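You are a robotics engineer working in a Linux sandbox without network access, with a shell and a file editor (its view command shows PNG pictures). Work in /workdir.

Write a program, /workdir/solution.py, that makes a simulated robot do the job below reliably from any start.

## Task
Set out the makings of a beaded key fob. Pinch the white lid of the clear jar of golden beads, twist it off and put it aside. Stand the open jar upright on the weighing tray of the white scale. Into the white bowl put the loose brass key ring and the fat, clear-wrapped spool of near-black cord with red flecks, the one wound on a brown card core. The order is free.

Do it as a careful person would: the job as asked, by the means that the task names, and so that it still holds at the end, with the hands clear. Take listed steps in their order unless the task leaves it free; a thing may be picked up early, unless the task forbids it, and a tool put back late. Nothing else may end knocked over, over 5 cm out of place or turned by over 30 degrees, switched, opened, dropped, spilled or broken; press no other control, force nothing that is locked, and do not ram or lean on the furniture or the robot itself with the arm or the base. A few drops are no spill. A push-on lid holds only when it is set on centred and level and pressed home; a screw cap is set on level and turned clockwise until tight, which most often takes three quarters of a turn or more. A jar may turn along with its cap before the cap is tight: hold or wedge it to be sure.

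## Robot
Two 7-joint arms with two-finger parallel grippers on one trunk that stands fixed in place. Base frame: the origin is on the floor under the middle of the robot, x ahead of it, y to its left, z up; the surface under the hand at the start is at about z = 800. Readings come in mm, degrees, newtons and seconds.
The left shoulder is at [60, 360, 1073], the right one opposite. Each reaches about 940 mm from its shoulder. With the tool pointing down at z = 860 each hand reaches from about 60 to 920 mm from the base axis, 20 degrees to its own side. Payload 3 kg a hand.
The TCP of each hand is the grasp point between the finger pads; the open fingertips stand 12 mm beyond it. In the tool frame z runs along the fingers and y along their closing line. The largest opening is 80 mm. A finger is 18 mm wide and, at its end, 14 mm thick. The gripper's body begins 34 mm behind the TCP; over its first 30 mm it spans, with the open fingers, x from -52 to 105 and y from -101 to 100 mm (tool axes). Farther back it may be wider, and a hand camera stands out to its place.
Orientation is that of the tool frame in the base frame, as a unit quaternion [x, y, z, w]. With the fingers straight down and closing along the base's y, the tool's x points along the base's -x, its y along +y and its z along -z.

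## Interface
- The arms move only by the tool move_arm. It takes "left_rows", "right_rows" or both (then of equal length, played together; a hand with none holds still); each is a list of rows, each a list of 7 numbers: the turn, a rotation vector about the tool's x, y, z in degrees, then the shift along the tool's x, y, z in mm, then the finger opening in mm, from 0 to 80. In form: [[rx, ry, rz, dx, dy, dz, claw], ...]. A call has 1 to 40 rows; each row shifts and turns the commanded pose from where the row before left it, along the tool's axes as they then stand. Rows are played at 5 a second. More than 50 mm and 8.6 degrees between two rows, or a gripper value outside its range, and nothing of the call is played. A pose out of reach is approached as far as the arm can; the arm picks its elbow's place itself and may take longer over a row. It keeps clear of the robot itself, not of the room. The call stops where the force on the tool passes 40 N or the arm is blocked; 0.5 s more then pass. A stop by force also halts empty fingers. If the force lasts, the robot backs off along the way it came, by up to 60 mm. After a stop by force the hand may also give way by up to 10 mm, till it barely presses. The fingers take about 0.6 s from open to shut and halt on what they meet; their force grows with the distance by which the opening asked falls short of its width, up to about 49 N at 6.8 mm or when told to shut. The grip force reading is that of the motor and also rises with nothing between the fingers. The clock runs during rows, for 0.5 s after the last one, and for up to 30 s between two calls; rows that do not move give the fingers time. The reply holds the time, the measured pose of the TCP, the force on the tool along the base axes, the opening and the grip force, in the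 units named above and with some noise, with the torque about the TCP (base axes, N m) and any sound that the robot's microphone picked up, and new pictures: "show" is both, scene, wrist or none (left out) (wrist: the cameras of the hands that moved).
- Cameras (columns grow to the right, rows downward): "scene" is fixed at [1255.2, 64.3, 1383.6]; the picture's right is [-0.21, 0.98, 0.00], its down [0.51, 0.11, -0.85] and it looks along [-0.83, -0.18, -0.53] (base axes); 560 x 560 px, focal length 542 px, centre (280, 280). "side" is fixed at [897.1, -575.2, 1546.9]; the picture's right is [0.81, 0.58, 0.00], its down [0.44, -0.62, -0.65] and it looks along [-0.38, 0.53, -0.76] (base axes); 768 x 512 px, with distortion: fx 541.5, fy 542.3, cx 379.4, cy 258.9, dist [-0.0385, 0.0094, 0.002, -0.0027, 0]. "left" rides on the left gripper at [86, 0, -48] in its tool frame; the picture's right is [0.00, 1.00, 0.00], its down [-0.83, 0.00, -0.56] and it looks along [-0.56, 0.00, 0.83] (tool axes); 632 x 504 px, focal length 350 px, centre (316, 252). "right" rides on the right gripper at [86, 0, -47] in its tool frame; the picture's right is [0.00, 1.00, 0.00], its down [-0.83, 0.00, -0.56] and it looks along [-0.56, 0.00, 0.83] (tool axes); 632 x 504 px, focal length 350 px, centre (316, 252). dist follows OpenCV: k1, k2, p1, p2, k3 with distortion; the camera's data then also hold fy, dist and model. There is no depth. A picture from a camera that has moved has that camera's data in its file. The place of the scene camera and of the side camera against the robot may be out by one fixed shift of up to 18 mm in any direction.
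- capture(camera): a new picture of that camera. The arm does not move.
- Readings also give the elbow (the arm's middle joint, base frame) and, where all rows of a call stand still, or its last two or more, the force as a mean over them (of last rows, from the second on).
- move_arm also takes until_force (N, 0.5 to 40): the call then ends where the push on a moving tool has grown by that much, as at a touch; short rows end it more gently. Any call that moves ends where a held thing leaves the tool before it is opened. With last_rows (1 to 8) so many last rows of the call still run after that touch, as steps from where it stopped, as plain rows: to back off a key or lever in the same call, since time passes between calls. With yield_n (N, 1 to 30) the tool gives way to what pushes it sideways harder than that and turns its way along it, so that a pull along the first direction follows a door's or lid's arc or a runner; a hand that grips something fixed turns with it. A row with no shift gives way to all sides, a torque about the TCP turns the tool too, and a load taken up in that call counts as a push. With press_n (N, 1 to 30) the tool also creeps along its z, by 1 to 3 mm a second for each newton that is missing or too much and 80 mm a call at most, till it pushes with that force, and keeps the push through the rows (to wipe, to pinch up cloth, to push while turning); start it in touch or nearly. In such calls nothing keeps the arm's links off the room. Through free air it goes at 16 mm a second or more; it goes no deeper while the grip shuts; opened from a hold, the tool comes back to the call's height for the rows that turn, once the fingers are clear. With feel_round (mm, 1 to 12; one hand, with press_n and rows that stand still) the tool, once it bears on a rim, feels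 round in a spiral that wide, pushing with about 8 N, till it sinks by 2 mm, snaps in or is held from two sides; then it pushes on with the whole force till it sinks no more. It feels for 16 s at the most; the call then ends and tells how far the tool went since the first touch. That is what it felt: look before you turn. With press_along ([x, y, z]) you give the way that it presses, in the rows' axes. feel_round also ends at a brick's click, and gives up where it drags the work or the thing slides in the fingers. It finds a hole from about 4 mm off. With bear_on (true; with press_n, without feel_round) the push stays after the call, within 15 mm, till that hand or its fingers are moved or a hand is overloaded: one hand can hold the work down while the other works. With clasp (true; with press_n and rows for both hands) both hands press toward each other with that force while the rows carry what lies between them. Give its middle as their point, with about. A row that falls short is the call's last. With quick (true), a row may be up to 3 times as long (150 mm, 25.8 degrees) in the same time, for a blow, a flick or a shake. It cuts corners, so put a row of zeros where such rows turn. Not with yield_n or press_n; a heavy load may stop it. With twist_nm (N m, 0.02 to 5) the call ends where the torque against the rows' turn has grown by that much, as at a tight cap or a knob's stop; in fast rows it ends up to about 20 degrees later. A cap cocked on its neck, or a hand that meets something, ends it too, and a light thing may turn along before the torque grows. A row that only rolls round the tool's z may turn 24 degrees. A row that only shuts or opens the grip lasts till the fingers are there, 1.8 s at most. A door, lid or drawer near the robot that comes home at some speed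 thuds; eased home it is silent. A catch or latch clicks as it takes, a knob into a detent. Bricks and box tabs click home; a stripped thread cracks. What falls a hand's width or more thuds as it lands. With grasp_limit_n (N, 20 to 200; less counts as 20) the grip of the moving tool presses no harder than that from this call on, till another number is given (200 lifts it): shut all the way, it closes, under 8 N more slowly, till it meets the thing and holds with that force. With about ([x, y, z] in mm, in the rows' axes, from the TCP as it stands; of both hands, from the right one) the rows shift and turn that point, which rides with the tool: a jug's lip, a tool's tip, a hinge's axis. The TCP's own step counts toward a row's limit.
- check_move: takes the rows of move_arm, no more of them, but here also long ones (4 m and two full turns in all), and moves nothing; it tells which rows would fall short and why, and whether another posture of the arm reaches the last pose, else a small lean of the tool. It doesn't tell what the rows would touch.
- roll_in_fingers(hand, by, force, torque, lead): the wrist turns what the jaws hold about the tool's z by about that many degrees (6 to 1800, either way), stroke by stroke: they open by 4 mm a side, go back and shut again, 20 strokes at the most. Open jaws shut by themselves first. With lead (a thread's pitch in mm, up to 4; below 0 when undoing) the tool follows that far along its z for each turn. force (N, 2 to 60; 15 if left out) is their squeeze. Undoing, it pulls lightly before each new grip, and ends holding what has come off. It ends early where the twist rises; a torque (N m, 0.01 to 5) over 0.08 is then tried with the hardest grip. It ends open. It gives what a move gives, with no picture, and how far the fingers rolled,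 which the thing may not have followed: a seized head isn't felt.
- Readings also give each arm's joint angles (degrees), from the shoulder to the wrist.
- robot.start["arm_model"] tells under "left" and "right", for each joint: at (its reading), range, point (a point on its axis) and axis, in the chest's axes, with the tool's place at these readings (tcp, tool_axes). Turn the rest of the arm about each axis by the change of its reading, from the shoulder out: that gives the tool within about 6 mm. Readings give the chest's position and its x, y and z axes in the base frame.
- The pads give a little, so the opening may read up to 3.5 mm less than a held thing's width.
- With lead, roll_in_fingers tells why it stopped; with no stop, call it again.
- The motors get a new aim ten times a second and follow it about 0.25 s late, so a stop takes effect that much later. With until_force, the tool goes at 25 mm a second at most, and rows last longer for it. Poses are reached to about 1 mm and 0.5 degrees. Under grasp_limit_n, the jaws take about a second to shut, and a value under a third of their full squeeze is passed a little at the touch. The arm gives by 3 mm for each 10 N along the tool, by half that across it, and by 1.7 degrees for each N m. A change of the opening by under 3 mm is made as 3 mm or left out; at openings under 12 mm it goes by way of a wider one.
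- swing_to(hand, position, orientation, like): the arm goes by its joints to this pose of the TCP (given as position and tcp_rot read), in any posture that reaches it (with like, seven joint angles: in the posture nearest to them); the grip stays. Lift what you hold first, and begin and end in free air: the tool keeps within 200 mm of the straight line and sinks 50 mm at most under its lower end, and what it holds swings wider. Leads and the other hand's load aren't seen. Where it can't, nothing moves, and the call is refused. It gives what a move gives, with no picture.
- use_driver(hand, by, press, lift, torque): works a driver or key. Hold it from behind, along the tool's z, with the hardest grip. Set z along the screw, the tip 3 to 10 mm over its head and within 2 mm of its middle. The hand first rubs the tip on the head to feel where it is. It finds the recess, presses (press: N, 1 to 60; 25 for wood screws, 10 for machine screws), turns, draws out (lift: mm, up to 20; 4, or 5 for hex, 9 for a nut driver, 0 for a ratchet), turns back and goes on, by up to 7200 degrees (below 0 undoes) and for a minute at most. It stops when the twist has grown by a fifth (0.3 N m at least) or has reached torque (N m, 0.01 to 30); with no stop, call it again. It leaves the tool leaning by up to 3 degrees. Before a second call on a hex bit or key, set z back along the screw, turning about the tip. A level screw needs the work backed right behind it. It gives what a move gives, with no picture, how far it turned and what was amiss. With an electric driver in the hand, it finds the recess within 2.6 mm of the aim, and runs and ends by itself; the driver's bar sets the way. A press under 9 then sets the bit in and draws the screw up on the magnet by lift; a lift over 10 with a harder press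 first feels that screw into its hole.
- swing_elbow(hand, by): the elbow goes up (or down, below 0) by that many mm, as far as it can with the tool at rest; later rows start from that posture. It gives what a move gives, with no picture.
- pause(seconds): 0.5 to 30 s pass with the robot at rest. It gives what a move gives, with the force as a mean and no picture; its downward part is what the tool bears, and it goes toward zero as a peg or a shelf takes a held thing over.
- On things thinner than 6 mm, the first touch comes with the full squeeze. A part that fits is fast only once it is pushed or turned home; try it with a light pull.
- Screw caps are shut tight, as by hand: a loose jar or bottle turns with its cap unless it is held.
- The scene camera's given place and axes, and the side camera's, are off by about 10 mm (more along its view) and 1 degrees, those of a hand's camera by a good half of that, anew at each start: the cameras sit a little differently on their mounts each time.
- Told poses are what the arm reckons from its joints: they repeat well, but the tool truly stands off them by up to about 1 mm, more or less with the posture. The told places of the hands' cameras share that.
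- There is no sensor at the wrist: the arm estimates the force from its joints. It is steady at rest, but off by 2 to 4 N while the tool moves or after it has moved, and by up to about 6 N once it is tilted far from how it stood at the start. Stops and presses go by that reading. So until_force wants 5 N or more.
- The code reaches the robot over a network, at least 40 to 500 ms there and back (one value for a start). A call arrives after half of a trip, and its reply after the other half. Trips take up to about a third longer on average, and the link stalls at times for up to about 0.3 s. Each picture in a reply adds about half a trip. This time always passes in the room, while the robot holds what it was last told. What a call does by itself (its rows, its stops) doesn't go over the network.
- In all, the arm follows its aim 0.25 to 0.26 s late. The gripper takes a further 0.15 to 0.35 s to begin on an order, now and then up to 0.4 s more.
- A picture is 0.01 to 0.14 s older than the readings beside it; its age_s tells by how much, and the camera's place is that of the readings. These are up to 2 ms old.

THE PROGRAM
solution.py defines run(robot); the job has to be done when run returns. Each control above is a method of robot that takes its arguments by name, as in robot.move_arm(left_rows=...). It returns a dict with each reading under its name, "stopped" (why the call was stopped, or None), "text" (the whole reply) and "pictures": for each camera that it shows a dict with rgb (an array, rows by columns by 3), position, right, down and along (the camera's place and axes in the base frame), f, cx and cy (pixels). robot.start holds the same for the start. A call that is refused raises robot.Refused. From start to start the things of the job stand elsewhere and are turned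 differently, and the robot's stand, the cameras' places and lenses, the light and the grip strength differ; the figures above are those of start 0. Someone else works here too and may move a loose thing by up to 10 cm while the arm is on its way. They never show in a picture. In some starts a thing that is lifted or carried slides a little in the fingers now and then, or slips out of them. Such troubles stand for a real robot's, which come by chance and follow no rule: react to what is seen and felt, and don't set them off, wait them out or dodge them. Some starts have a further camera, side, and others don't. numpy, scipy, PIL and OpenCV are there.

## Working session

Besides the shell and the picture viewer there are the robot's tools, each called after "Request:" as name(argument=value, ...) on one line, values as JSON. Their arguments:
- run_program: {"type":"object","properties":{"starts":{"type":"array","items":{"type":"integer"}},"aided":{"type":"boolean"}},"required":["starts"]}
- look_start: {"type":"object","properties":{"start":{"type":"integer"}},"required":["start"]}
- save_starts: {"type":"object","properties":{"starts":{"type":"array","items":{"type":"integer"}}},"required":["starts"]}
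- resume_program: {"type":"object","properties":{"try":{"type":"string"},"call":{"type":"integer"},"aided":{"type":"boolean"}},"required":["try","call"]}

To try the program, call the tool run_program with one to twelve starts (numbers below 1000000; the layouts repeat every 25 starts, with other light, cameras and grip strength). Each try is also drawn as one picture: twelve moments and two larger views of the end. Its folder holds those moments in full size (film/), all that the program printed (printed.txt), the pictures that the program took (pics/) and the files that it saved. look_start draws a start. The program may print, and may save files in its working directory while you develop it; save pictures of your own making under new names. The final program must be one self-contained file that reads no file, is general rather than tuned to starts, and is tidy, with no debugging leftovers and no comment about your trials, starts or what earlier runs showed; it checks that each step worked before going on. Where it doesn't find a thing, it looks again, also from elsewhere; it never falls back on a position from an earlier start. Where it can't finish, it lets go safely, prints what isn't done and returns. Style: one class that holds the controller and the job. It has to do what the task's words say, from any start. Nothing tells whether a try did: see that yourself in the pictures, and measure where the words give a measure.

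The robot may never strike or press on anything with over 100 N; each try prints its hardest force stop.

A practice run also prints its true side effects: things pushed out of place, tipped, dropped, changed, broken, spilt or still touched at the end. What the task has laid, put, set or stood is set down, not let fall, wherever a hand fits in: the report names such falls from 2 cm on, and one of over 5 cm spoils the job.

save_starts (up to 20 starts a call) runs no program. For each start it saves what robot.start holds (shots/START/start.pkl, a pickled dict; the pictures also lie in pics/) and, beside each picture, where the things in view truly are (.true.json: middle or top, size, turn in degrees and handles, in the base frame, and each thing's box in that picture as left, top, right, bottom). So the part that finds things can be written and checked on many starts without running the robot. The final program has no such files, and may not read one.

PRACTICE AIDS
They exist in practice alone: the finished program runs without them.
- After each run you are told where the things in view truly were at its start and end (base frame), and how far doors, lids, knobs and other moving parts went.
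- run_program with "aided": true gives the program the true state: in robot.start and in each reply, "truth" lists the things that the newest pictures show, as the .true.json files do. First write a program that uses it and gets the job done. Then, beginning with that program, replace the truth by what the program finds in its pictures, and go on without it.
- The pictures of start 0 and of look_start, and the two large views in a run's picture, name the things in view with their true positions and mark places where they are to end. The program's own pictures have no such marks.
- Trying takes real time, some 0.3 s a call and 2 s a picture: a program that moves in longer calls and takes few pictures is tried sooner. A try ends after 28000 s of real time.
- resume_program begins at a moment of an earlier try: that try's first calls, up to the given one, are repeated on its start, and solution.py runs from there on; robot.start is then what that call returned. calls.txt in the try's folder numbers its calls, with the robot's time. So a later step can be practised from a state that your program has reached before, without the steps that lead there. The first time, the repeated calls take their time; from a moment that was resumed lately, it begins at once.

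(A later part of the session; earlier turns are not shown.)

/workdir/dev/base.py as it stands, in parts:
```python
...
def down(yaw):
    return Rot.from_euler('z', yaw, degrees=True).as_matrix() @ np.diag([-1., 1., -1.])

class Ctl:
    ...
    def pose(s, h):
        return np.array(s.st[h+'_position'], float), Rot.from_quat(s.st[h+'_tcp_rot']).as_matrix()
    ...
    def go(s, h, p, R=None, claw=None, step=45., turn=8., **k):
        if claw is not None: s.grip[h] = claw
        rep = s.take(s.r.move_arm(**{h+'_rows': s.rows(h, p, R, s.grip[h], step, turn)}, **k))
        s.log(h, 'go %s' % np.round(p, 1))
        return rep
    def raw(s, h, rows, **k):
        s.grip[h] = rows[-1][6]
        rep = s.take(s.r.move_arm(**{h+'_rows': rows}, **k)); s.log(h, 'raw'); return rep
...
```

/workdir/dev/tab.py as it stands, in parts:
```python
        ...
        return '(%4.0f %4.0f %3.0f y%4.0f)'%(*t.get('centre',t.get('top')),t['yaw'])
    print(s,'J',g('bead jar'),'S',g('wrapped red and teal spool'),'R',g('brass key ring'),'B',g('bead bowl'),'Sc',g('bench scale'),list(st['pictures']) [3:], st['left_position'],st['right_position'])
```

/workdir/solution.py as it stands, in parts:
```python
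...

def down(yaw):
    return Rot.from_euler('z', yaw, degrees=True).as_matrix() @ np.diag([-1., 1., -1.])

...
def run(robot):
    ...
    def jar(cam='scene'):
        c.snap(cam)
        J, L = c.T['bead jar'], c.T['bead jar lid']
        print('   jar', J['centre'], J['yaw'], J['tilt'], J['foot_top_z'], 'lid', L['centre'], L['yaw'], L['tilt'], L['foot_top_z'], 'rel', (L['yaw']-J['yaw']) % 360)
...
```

```bash
cd /workdir; cat dev/base.py > solution.py; cat >> solution.py <<'E'

def rx(a): return Rot.from_euler('x', a, degrees=True).as_matrix()
SP = 'wrapped red and teal spool'

class Job(Ctl):
    def snap(s, cam, tag=''):
        old = {k: v.get('centre') for k, v in s.T.items()}
        rep = Ctl.snap(s, cam, tag)
        for k in ('bead jar', 'bead jar lid', SP, 'brass key ring', 'bead bowl', 'bench scale'):
            if k in s.T and old.get(k) is not None and np.linalg.norm(np.subtract(old[k], s.T[k]['centre'])) > 1.5:
                print('      %s: %s -> %s yaw %s tilt %s' % (k, old[k], s.T[k]['centre'], s.T[k]['yaw'], s.T[k]['tilt']))
        return rep
    def xy(s, n): return np.array(s.T[n]['centre'][:2])
    def hover(s, h, n, z, yaw, tag):
        for i in range(3):
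            p = s.xy(n)
            s.go(h, [*p, z], down(yaw))
            s.snap(h, tag)
            if np.linalg.norm(p - s.xy(n)) < 2: break
        return s.xy(n)
    def shut(s, h): s.raw(h, [[0]*7]*2)
    def open(s, h, w): s.raw(h, [[0]*6+[w]]*2)
    def up(s, h, z, step=15):
        p = s.pose(h)[0]; s.go(h, [p[0], p[1], z], step=step)
    def job(s):
        s.go('left', [540, 220, 1130], down(0)); s.snap('left', 'survey')
        s.go('right', [540, -230, 1130], down(0)); s.snap('right', 'survey')
        s.go('left', [480, 330, 1130], down(0))
        s.hover('right', 'bead jar', 956, 45, 'lid')
        s.hover('right', 'bead jar', 956, -45, 'lid')
        p = s.hover('right', 'bead jar', 956, 0, 'lid')
        s.go('right', [*p, 892], step=15); s.snap('right', 'lidlow')
        s.shut('right')
        s.up('right', 955); s.snap('right', 'jarheld')
        sc = s.xy('bench scale'); bowl = s.xy('bead bowl')
        best = None
        for x in np.arange(sc[0]-70, sc[0]+70, 10):
            for y in np.arange(-300, 0, 10):
                q = np.array([x, y])
                clear = min(np.linalg.norm(q-bowl)-55, np.linalg.norm(q-s.xy(SP))-45, np.linalg.norm(q-s.xy('brass key ring'))-15)
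                cost = -min(clear, 90) + max(0, np.linalg.norm(q-[60, 360])-740) + 0.05*np.linalg.norm(q-[60, 360])
                if best is None or cost < best[0]: best = cost, q
        W = best[1]
        G = np.array([W[0], min(W[1], bowl[1]-160), 920.]); T = rx(40); a = T[:, 2]
        s.go('right', G + a*67, T @ down(30), step=25, turn=5); s.snap('right', 'vheld')
        RL = T @ np.array([[0, 1, 0], [0, 0, -1], [-1, 0, 0.]])
        s.go('left', G - RL[:, 2]*110 + [0, 0, 30], RL)
        s.go('left', G - RL[:, 2]*70, RL); s.snap('left', 'vlook')
        s.go('left', G - RL[:, 2]*1, RL, step=10)
        s.shut('left'); s.snap('right', 'vboth')
        s.raw('right', [[0, 0, -6, 0, 0, -0.06, 0]]*20); s.snap('right', 'vturned')
        s.open('left', 80)
        s.go('left', G - RL[:, 2]*110)
        s.go('left', [480, 330, 1130], down(0))
        s.go('right', [*W, 955], down(40), step=25, turn=6)
        s.go('right', [*W, 910], down(-110)); s.snap('right', 'beforeset')
        s.go('right', [*W, 885], step=4, until_force=6); s.snap('right', 'set')
        s.raw('right', [[0]*7]*8+[[0, 0, -8.4, 0, 0, 0, 0]]*30, press_n=25)
        s.raw('right', [[0, 0, 0, 0, 0, -5, 0]]*6); s.snap('right', 'lidoff')
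        s.up('right', 935); s.snap('right', 'lidoff2')
        L = W + [0, -130]
        if np.linalg.norm(L - s.xy(SP)) < 110: L = np.array([sc[0]-85, L[1]])
        s.go('right', [*L, 935], down(0), step=30); s.snap('right', 'lidcarry')
        s.go('right', [*L, 825], step=25)
        s.go('right', [*L, 805], step=4, until_force=6)
        s.open('right', 70)
        s.up('right', 900, 30); s.snap('right', 'liddown')
        s.go('right', [480, -400, 1100], down(0), 80)
        s.hover('left', 'bench scale', 1000, 0, 'scale')
        s.hover('left', 'bead jar', 953, -45, 'open')
        s.hover('left', 'bead jar', 953, 30, 'open')
        p = s.hover('left', 'bead jar', 953, -20, 'open')
        s.go('left', [*p, 866], step=15); s.snap('left', 'openlow')
        s.shut('left')
        s.up('left', 930); s.snap('left', 'openheld')
        q = np.array(s.T['bench scale pan_top']['top'][:2])
        s.go('left', [*q, 930], down(0), step=20); s.snap('left', 'openover')
        s.go('left', [*q, 896], step=15)
        s.go('left', [*q, 875], step=4, until_force=6)
        s.open('left', 80)
        s.up('left', 975, 25); s.snap('left', 'onscale')
        s.go('left', [480, 330, 1130], down(0))
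        # ring
        d = s.xy('bead bowl') - s.xy('brass key ring')
        yaw = np.degrees(np.arctan2(d[1], d[0]))
        if np.linalg.norm(d) > 160: yaw = 0
        s.hover('right', 'bead bowl', 940, 0, 'bowl')
        s.hover('right', 'brass key ring', 940, yaw, 'ring')
        s.grip['right'] = 48
        p = s.hover('right', 'brass key ring', 865, yaw, 'ring')
        s.go('right', [*p, 822], step=20); s.snap('right', 'ringlow')
        s.go('right', [*p, 805], step=3, until_force=6)
        s.raw('right', [[0, 0, 0, 0, 0, -0.8, 48]])
        s.shut('right')
        s.up('right', 890); s.snap('right', 'ringheld')
        q = s.hover('right', 'bead bowl', 900, 0, 'ringover')
        s.go('right', [*q, 845], step=20)
        s.go('right', [*q, 823], step=4, until_force=6)
        s.open('right', 34)
        s.up('right', 900, 25); s.snap('right', 'ringin')
        s.grip['right'] = 80
        s.hover('right', SP, 960, 0, 'spool')
        yaw = (s.T[SP]['yaw'] + 90 + 90) % 180 - 90
        p = s.hover('right', SP, 890, yaw, 'spool')
        s.go('right', [*p, 820], step=15); s.snap('right', 'spoollow')
        s.shut('right')
        s.up('right', 900); s.snap('right', 'spoolheld')
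        q = s.hover('right', 'bead bowl', 915, 0, 'spoolover')
        s.go('right', [*q, 860], step=20)
        s.go('right', [*q, 820], step=4, until_force=6); s.snap('right', 'spoolset')
        s.open('right', s.st['right_opening']+12)
        s.up('right', 930, 25); s.snap('right', 'spoolin')
        s.go('right', [540, -230, 1130], down(0), 80); s.snap('right', 'final')
        s.go('left', [540, 220, 1130], down(0)); s.snap('left', 'final')

def run(robot):
    Job(robot).job()
E
```

```text
(no output)
```

Request:
run_program(starts=[0], aided=true)

```text
start 0: the program ran to its end; ended at 152 s after 109 calls; force stops 0; side effects: none; picture: runs/007_start0/film.png
truly, at the start (base frame, mm): bead jar middle [607.0, -393.0, 846.0], turned -58.0 degrees; wrapped red and teal spool middle [711.0, -331.0, 818.0], turned -90.0 degrees; bead bowl top [692.0, 10.0, 807.0], turned -104.0 degrees; brass key ring middle [543.0, -74.0, 802.0], turned 144.0 degrees; bench scale pan top [678.0, 190.0, 818.0], turned -90.0 degrees; bench scale tare button middle [574.0, 135.0, 819.0], slid to -0.0 (shut 0.0, open 2.0); bench scale middle [660.0, 190.0, 809.0], turned -90.0 degrees; bead jar lid middle [607.0, -393.0, 889.0], turned -58.0 degrees; bead bowl middle [692.0, 10.0, 823.0], turned -104.0 degrees; wrapped lilac spool middle [827.0, 92.0, 814.0], turned 174.0 degrees; wrapped coral spool middle [838.0, 136.0, 814.0], turned 72.0 degrees; iceland blue cord spool middle [903.0, -52.0, 922.0], turned -90.0 degrees; prussian blue cord spool middle [903.0, -82.0, 922.0], turned -90.0 degrees; wrapped dusky rose spool middle [849.0, -42.0, 815.0], turned -17.0 degrees; sea blue cord spool middle [932.0, -53.0, 956.0], turned -90.0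 degrees; wrapped ivory spool middle [854.0, 244.0, 814.0], turned 46.0 degrees
truly, at the end (base frame, mm): bead jar middle [678.0, 191.0, 864.0], turned 95.0 degrees; wrapped red and teal spool middle [689.0, 20.0, 838.0], turned -97.0 degrees; bead bowl top [698.0, 11.0, 807.0], turned -104.0 degrees; brass key ring middle [697.0, 11.0, 809.0], turned 144.0 degrees; bench scale pan top [678.0, 190.0, 818.0], turned -90.0 degrees; bench scale tare button middle [574.0, 135.0, 819.0], slid to -0.0 (shut 0.0, open 2.0); bead jar lid middle [591.0, -292.0, 807.0], turned -57.0 degrees; bench scale middle [660.0, 190.0, 809.0], turned -90.0 degrees; bead bowl middle [698.0, 11.0, 823.0], turned -104.0 degrees; jade blue cord spool middle [903.0, -141.0, 922.0], turned -90.0 degrees; whale-fall blue cord spool middle [903.0, -111.0, 922.0], turned -90.0 degrees; wrapped coral spool middle [838.0, 136.0, 814.0], turned 72.0 degrees; kraft sample tray middle [920.0, -120.0, 944.0], turned -90.0 degrees; prussian blue cord spool middle [903.0, -82.0, 922.0], turned -90.0 degrees; moonlight blue cord spool middle [932.0, -112.0, 956.0], turned -90.0 degrees; empty bobbin middle [835.0, 345.0, 822.0], turned 110.0 degrees
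truly, parts that move: bench scale tare button slides from 0 (shut) to 2 (open) mm: -0 at the start, -0 to -0 on the way, -0 at the end; mailing box lid turns from 0 (shut) to 115 (open) degrees: -0 at the start, -0 to -0 on the way, -0 at the end
0.2 0. ] F [-0.7, -1.3, 1.5] M [0.01, -0.11, 0.33] o 47.6 0.1 
119.0 r raw -> [543.3, -74.1, 813.3] [0.1 0.2 0. ] F [-0.7, -1.4, 1.5] M [0.01, -0.11, 0.33] o 24.0 49.8 
120.8 r go [543.3 -74.1 890. ] -> [542.6, -74.6, 889.8] [0.1 0.2 0. ] F [0.2, -2.7, -1.0] M [0.0, 0.24, 0.32] o 24.0 48.7 
122.4 r go [692.  10. 900.] -> [692.2, 10.1, 901.0] [-0.1  0.1  0.1] F [0.3, -2.2, 0.9] M [0.14, -0.05, -0.01] o 24.0 48.8 
123.9 r go [692.  10. 845.] -> [692.3, 10.5, 844.4] [-0.1  0.1 -0. ] F [-1.8, -3.7, 0.4] M [0.4, -0.17, 0.19] o 24.0 49.4 
125.7 r go [692.  10. 823.] -> [692.2, 9.7, 822.7] [-0.1  0.1 -0. ] F [-0.6, -1.2, 1.1] M [0.13, 0.01, 0.35] o 24.0 49.2 
127.1 r raw -> [692.5, 10.2, 825.5] [0. 0. 0.] F [0.9, -2.4, 4.0] M [0.27, 0.08, 0.04] o 34.0 0.1 
128.3 r go [692.5  10.2 900. ] -> [692.0, 10.0, 897.0] [-0.1  0.1  0.1] F [1.8, 0.5, 2.5] M [-0.1, 0.27, 0.21] o 34.0 0.0 
130.8 r go [ 711. -331.  960.] -> [709.8, -330.7, 960.6] [ 0.1 -0.2 -0.1] F [0.0, -1.0, 0.9] M [0.14, 0.11, 0.06] o 80.0 0.0 
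132.0 r go [ 711. -331.  890.] -> [711.0, -331.2, 889.2] [-0.1  0.1 -0.2] F [0.1, 0.0, 2.1] M [0.07, 0.06, 0.17] o 80.0 0.0 
133.9 r go [ 711. -331.  820.] -> [711.4, -330.8, 821.1] [-0.1  0.1 -0.2] F [1.3, -1.9, 1.5] M [0.16, 0.2, 0.22] o 80.0 0.1 
135.7 r raw -> [711.1, -330.9, 820.8] [-0.1  0.1 -0.2] F [0.8, -2.5, 0.9] M [0.17, 0.15, 0.23] o 35.8 49.0 
137.6 r go [ 711.1 -330.9  900. ] -> [711.0, -331.0, 899.5] [-0.1  0.2 -0.2] F [-0.1, -1.8, 0.8] M [0.18, 0.1, 0.1] o 35.8 48.2 
140.0 r go [692.  10. 915.] -> [690.7, 10.2, 914.8] [-0.2 -0.3  0.6] F [0.6, -2.2, 0.8] M [0.16, -0.01, 0.19] o 35.8 48.7 
141.4 r go [692.  10. 860.] -> [691.9, 10.2, 859.7] [-0.1 -0.2  0.6] F [0.5, -2.5, 1.0] M [0.27, 0.09, 0.04] o 35.8 49.0 
143.6 r go [692.  10. 820.] -> [691.6, 10.4, 837.4] [-0.1 -0.3  0.6] F [-0.8, -1.0, 2.4] M [0.09, -0.1, 0.12] o 35.8 48.4 stopped in row 8 (right hand): the force on the tool changed by as much as was asked; the commanded pose now lies on the row's line, as far along as the tool got
145.2 r raw -> [691.6, 10.2, 837.2] [-0.1 -0.3  0. ] F [-0.3, -1.5, 0.6] M [0.19, -0.1, 0.07] o 47.7 0.0 
146.6 r go [691.6  10.2 930. ] -> [691.5, 9.9, 929.5] [-0.2 -0.3  0.1] F [0.8, -1.0, 1.4] M [-0.02, 0.09, 0.29] o 47.7 0.0 
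149.1 r go [ 540 -230 1130] -> [541.1, -231.0, 1129.4] [0.2 0.2 0.2] F [0.0, -1.3, 0.5] M [0.0, 0.16, 0.24] o 79.8 0.1 
151.3 l go [ 540  220 1130] -> [539.4, 220.4, 1130.1] [-0.2  0.   0.1] F [-0.5, 0.5, 0.1] M [-0.06, -0.07, 0.08] o 80.0 0.0
```

```bash
cd /workdir; cat > dev/sheet.py <<'E'
import pickle,glob,sys,cv2,numpy as np,os
def sheet(files,out,n=4,w=474):
    ims=[]
    for f in files:
        d=pickle.load(open(f,'rb')); im=d['pic']['rgb'][...,::-1].copy()
        im=cv2.resize(im,(w,w*504//632),interpolation=cv2.INTER_AREA)
        cv2.putText(im,f.split('/')[-2][:12]+' '+os.path.basename(f)[5:-4],(4,16),0,0.5,(0,255,255),1); ims.append(im)
    while len(ims)%n: ims.append(ims[0]*0)
    cv2.imwrite(out,np.vstack([np.hstack(ims[i:i+n]) for i in range(0,len(ims),n)]))
if __name__=='__main__':
    fs=[]
    for run in sys.argv[1].split(','):
      for t in sys.argv[2].split(','): fs+=sorted(glob.glob(f'/workdir/runs/{run}*/snap_*_{t}.pkl'))[-1:]
    sheet(fs,'/tmp/a.png')
E
python3 dev/sheet.py 007 jarheld,vturned,set,lidoff,lidoff2,liddown,open,openlow,openheld,openover,onscale,ringheld,ringover,ringin,spoolover,spoolin; grep -E "stopped|raw" runs/007*/printed.txt | cut -c1-130 | head -20
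```

```text
18.7 r raw -> [606.6, -392.5, 891.3] [ 0.1 -0.1 -0. ] F [1.3, -1.1, 0.5] M [0.15, 0.3, 0.15] o 49.6 48.7 
32.5 l raw -> [590.0, -159.2, 920.5] [  0.1 -50.3 -89.9] F [-3.5, -0.3, 1.1] M [0.23, -0.05, 0.53] o 58.6 49.4 
37.4 r raw -> [590.5, -204.4, 972.6] [-35.8 -19.  156.2] F [3.0, -2.2, -1.2] M [-0.11, 0.23, 0.01] o 49.6 48.7 
39.0 l raw -> [589.9, -159.1, 920.1] [  0.1 -50.4 -90.1] F [-0.6, -1.5, 1.9] M [0.43, 0.02, 0.18] o 79.8 0.0 
54.6 r go [ 590. -160.  885.] -> [590.3, -160.2, 893.9] [-1.000e-01 -2.000e-01 -1.098e+02] F [-0.2, -0.1, 0.2] M [0.07, 0.13, 0.16
63.0 r raw -> [592.4, -158.0, 894.1] [ -0.2  -0.3 141.7] F [-1.8, 0.8, 22.8] M [-0.13, 0.15, 0.12] o 49.6 48.8 
64.9 r raw -> [589.5, -159.8, 911.5] [ -0.3  -0.2 141.8] F [0.5, -3.0, 0.8] M [0.3, -0.12, 0.0] o 49.6 48.3 
74.3 r go [ 590. -290.  805.] -> [590.6, -289.8, 812.4] [0.  0.  0.3] F [0.8, -0.8, -0.6] M [0.02, 0.26, 0.18] o 49.6 48.8 stopped
75.7 r raw -> [590.7, -289.8, 812.8] [-0.3 -0.1 -0.1] F [0.6, -1.7, 1.7] M [0.06, 0.07, 0.17] o 69.5 0.1 
92.7 l raw -> [589.3, -160.1, 865.4] [ -0.1   0.1 -20.2] F [1.0, 0.0, 0.3] M [0.02, 0.08, 0.05] o 59.0 49.1 
102.1 l go [678. 190. 875.] -> [677.9, 190.5, 883.7] [ 0.2  0.  -0.2] F [-0.9, 1.0, 0.6] M [-0.06, -0.1, 0.03] o 59.0 49.3 stopped
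103.6 l raw -> [677.9, 190.5, 883.7] [ 0.2  0.  -0.2] F [-1.1, 0.8, 0.6] M [-0.04, -0.09, 0.03] o 80.0 0.0 
116.7 r go [543. -74. 805.] -> [543.3, -74.0, 812.1] [0.  0.2 0. ] F [-0.4, -1.3, 1.5] M [0.07, -0.05, 0.45] o 47.6 0.1 stopped in
117.5 r raw -> [543.3, -74.0, 813.3] [0.1 0.2 0. ] F [-0.7, -1.3, 1.5] M [0.01, -0.11, 0.33] o 47.6 0.1 
119.0 r raw -> [543.3, -74.1, 813.3] [0.1 0.2 0. ] F [-0.7, -1.4, 1.5] M [0.01, -0.11, 0.33] o 24.0 49.8 
127.1 r raw -> [692.5, 10.2, 825.5] [0. 0. 0.] F [0.9, -2.4, 4.0] M [0.27, 0.08, 0.04] o 34.0 0.1 
135.7 r raw -> [711.1, -330.9, 820.8] [-0.1  0.1 -0.2] F [0.8, -2.5, 0.9] M [0.17, 0.15, 0.23] o 35.8 49.0 
143.6 r go [692.  10. 820.] -> [691.6, 10.4, 837.4] [-0.1 -0.3  0.6] F [-0.8, -1.0, 2.4] M [0.09, -0.1, 0.12] o 35.8 48.4 stopped 
145.2 r raw -> [691.6, 10.2, 837.2] [-0.1 -0.3  0. ] F [-0.3, -1.5, 0.6] M [0.19, -0.1, 0.07] o 47.7 0.0 
```

View /tmp/a.png

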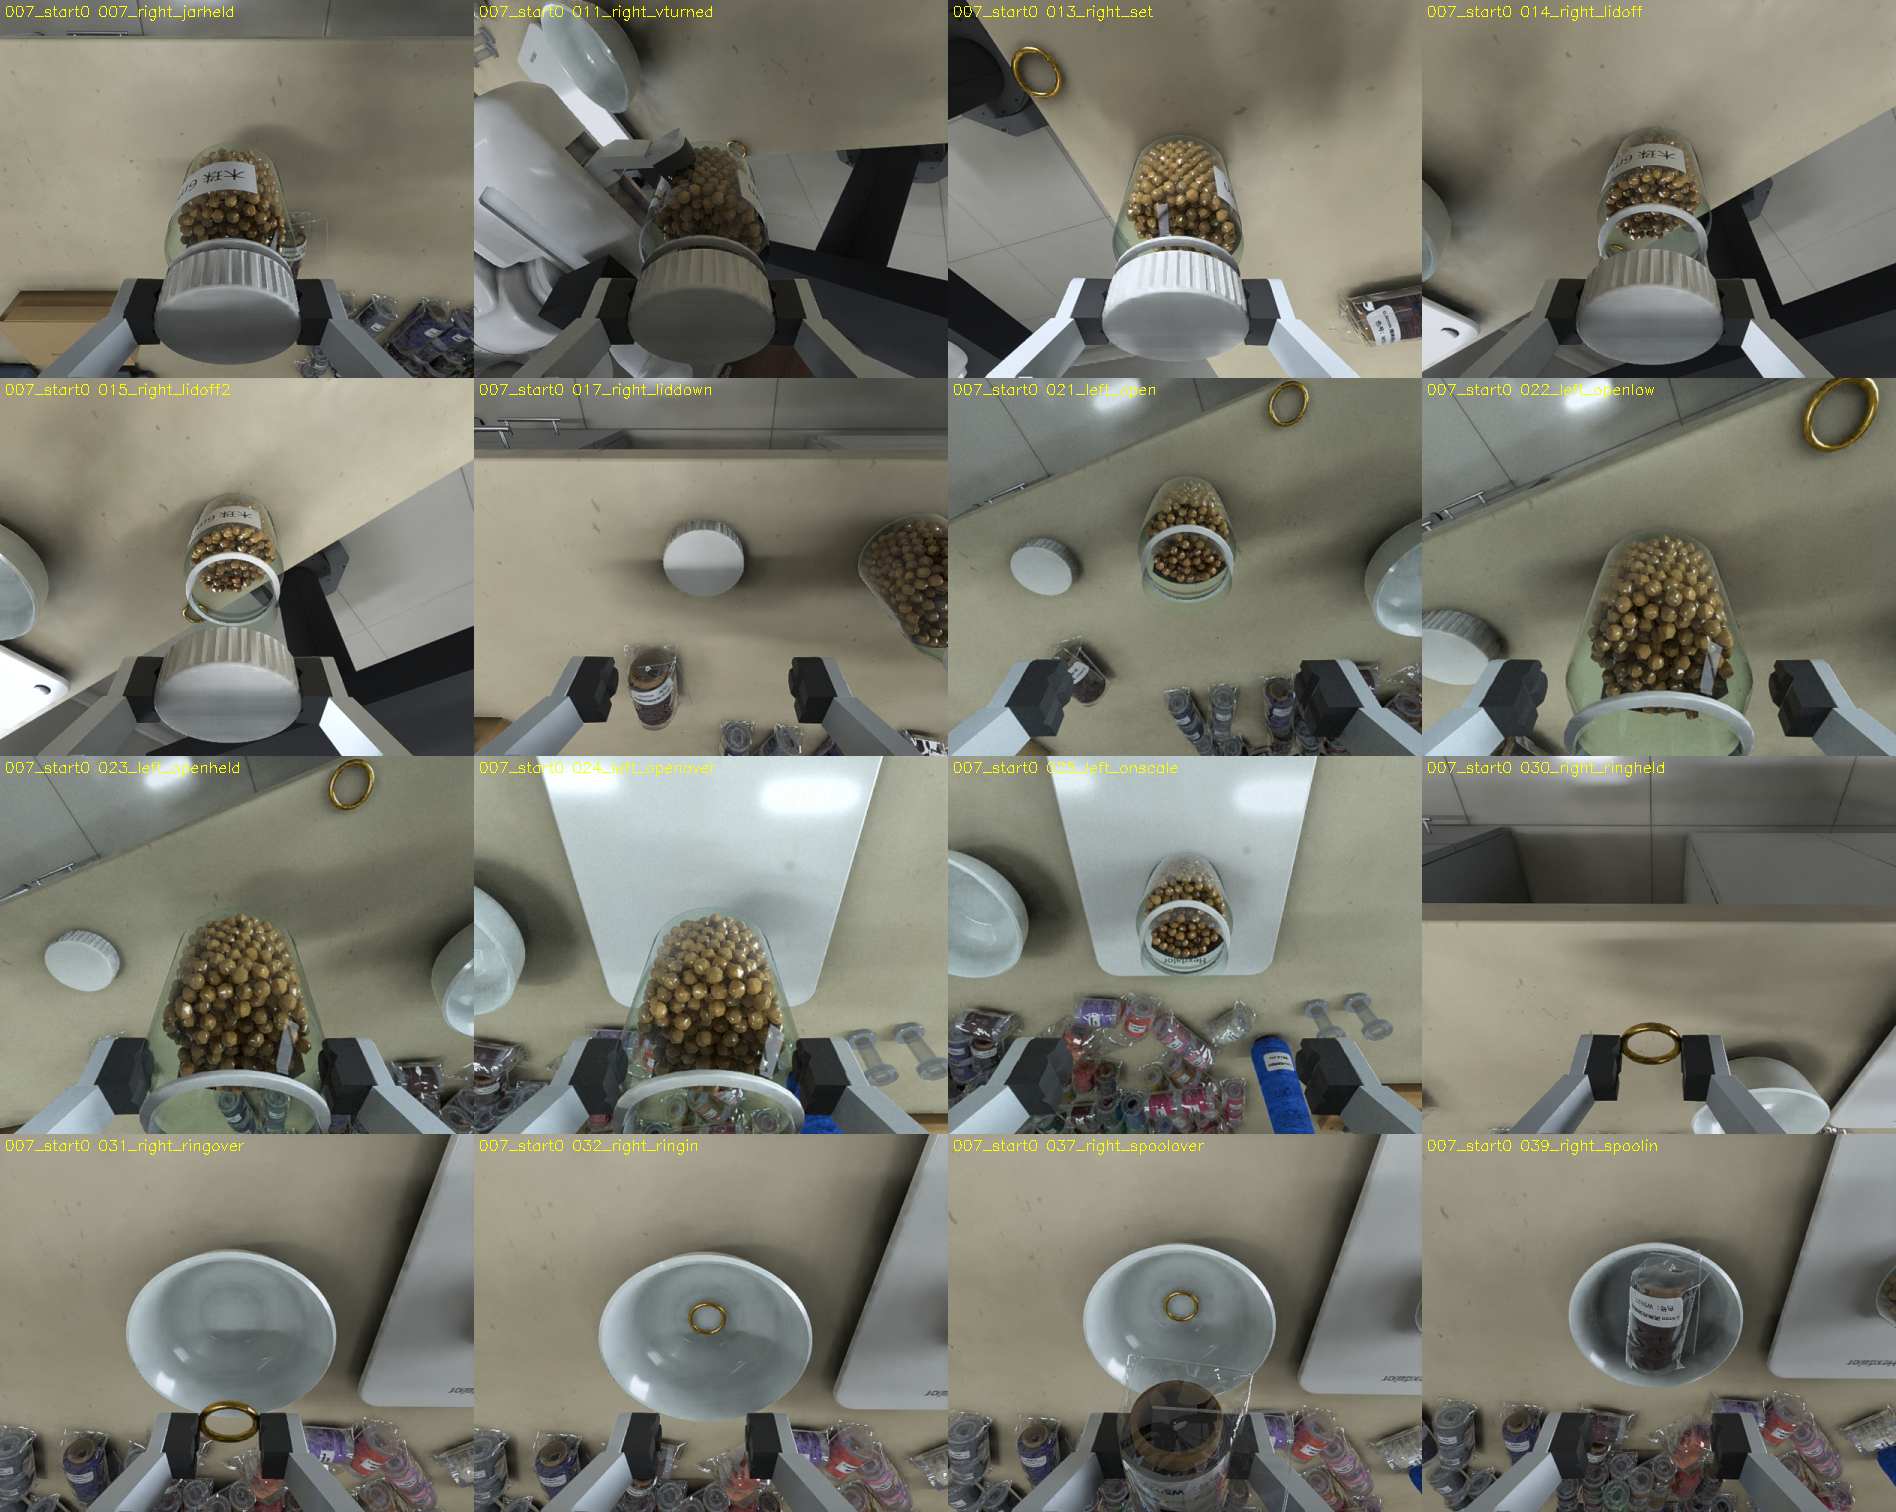

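```bash
cd /workdir; python3 - <<'E'
s=open('solution.py').read()
s=s.replace("def down(yaw):","def print(*a):\n    open('log.txt','a').write(' '.join(str(x) for x in a)+'\\n')\n\ndef down(yaw):",1)
s=s.replace("s.go('right', [*q, 823], step=4","s.go('right', [*q, 826], step=4")
s=s.replace("def run(robot):","def run(robot):\n    np.set_printoptions(suppress=True)")
open('solution.py','w').write(s)
E
cp solution.py dev/aided1.py
```

```text
(no output)
```

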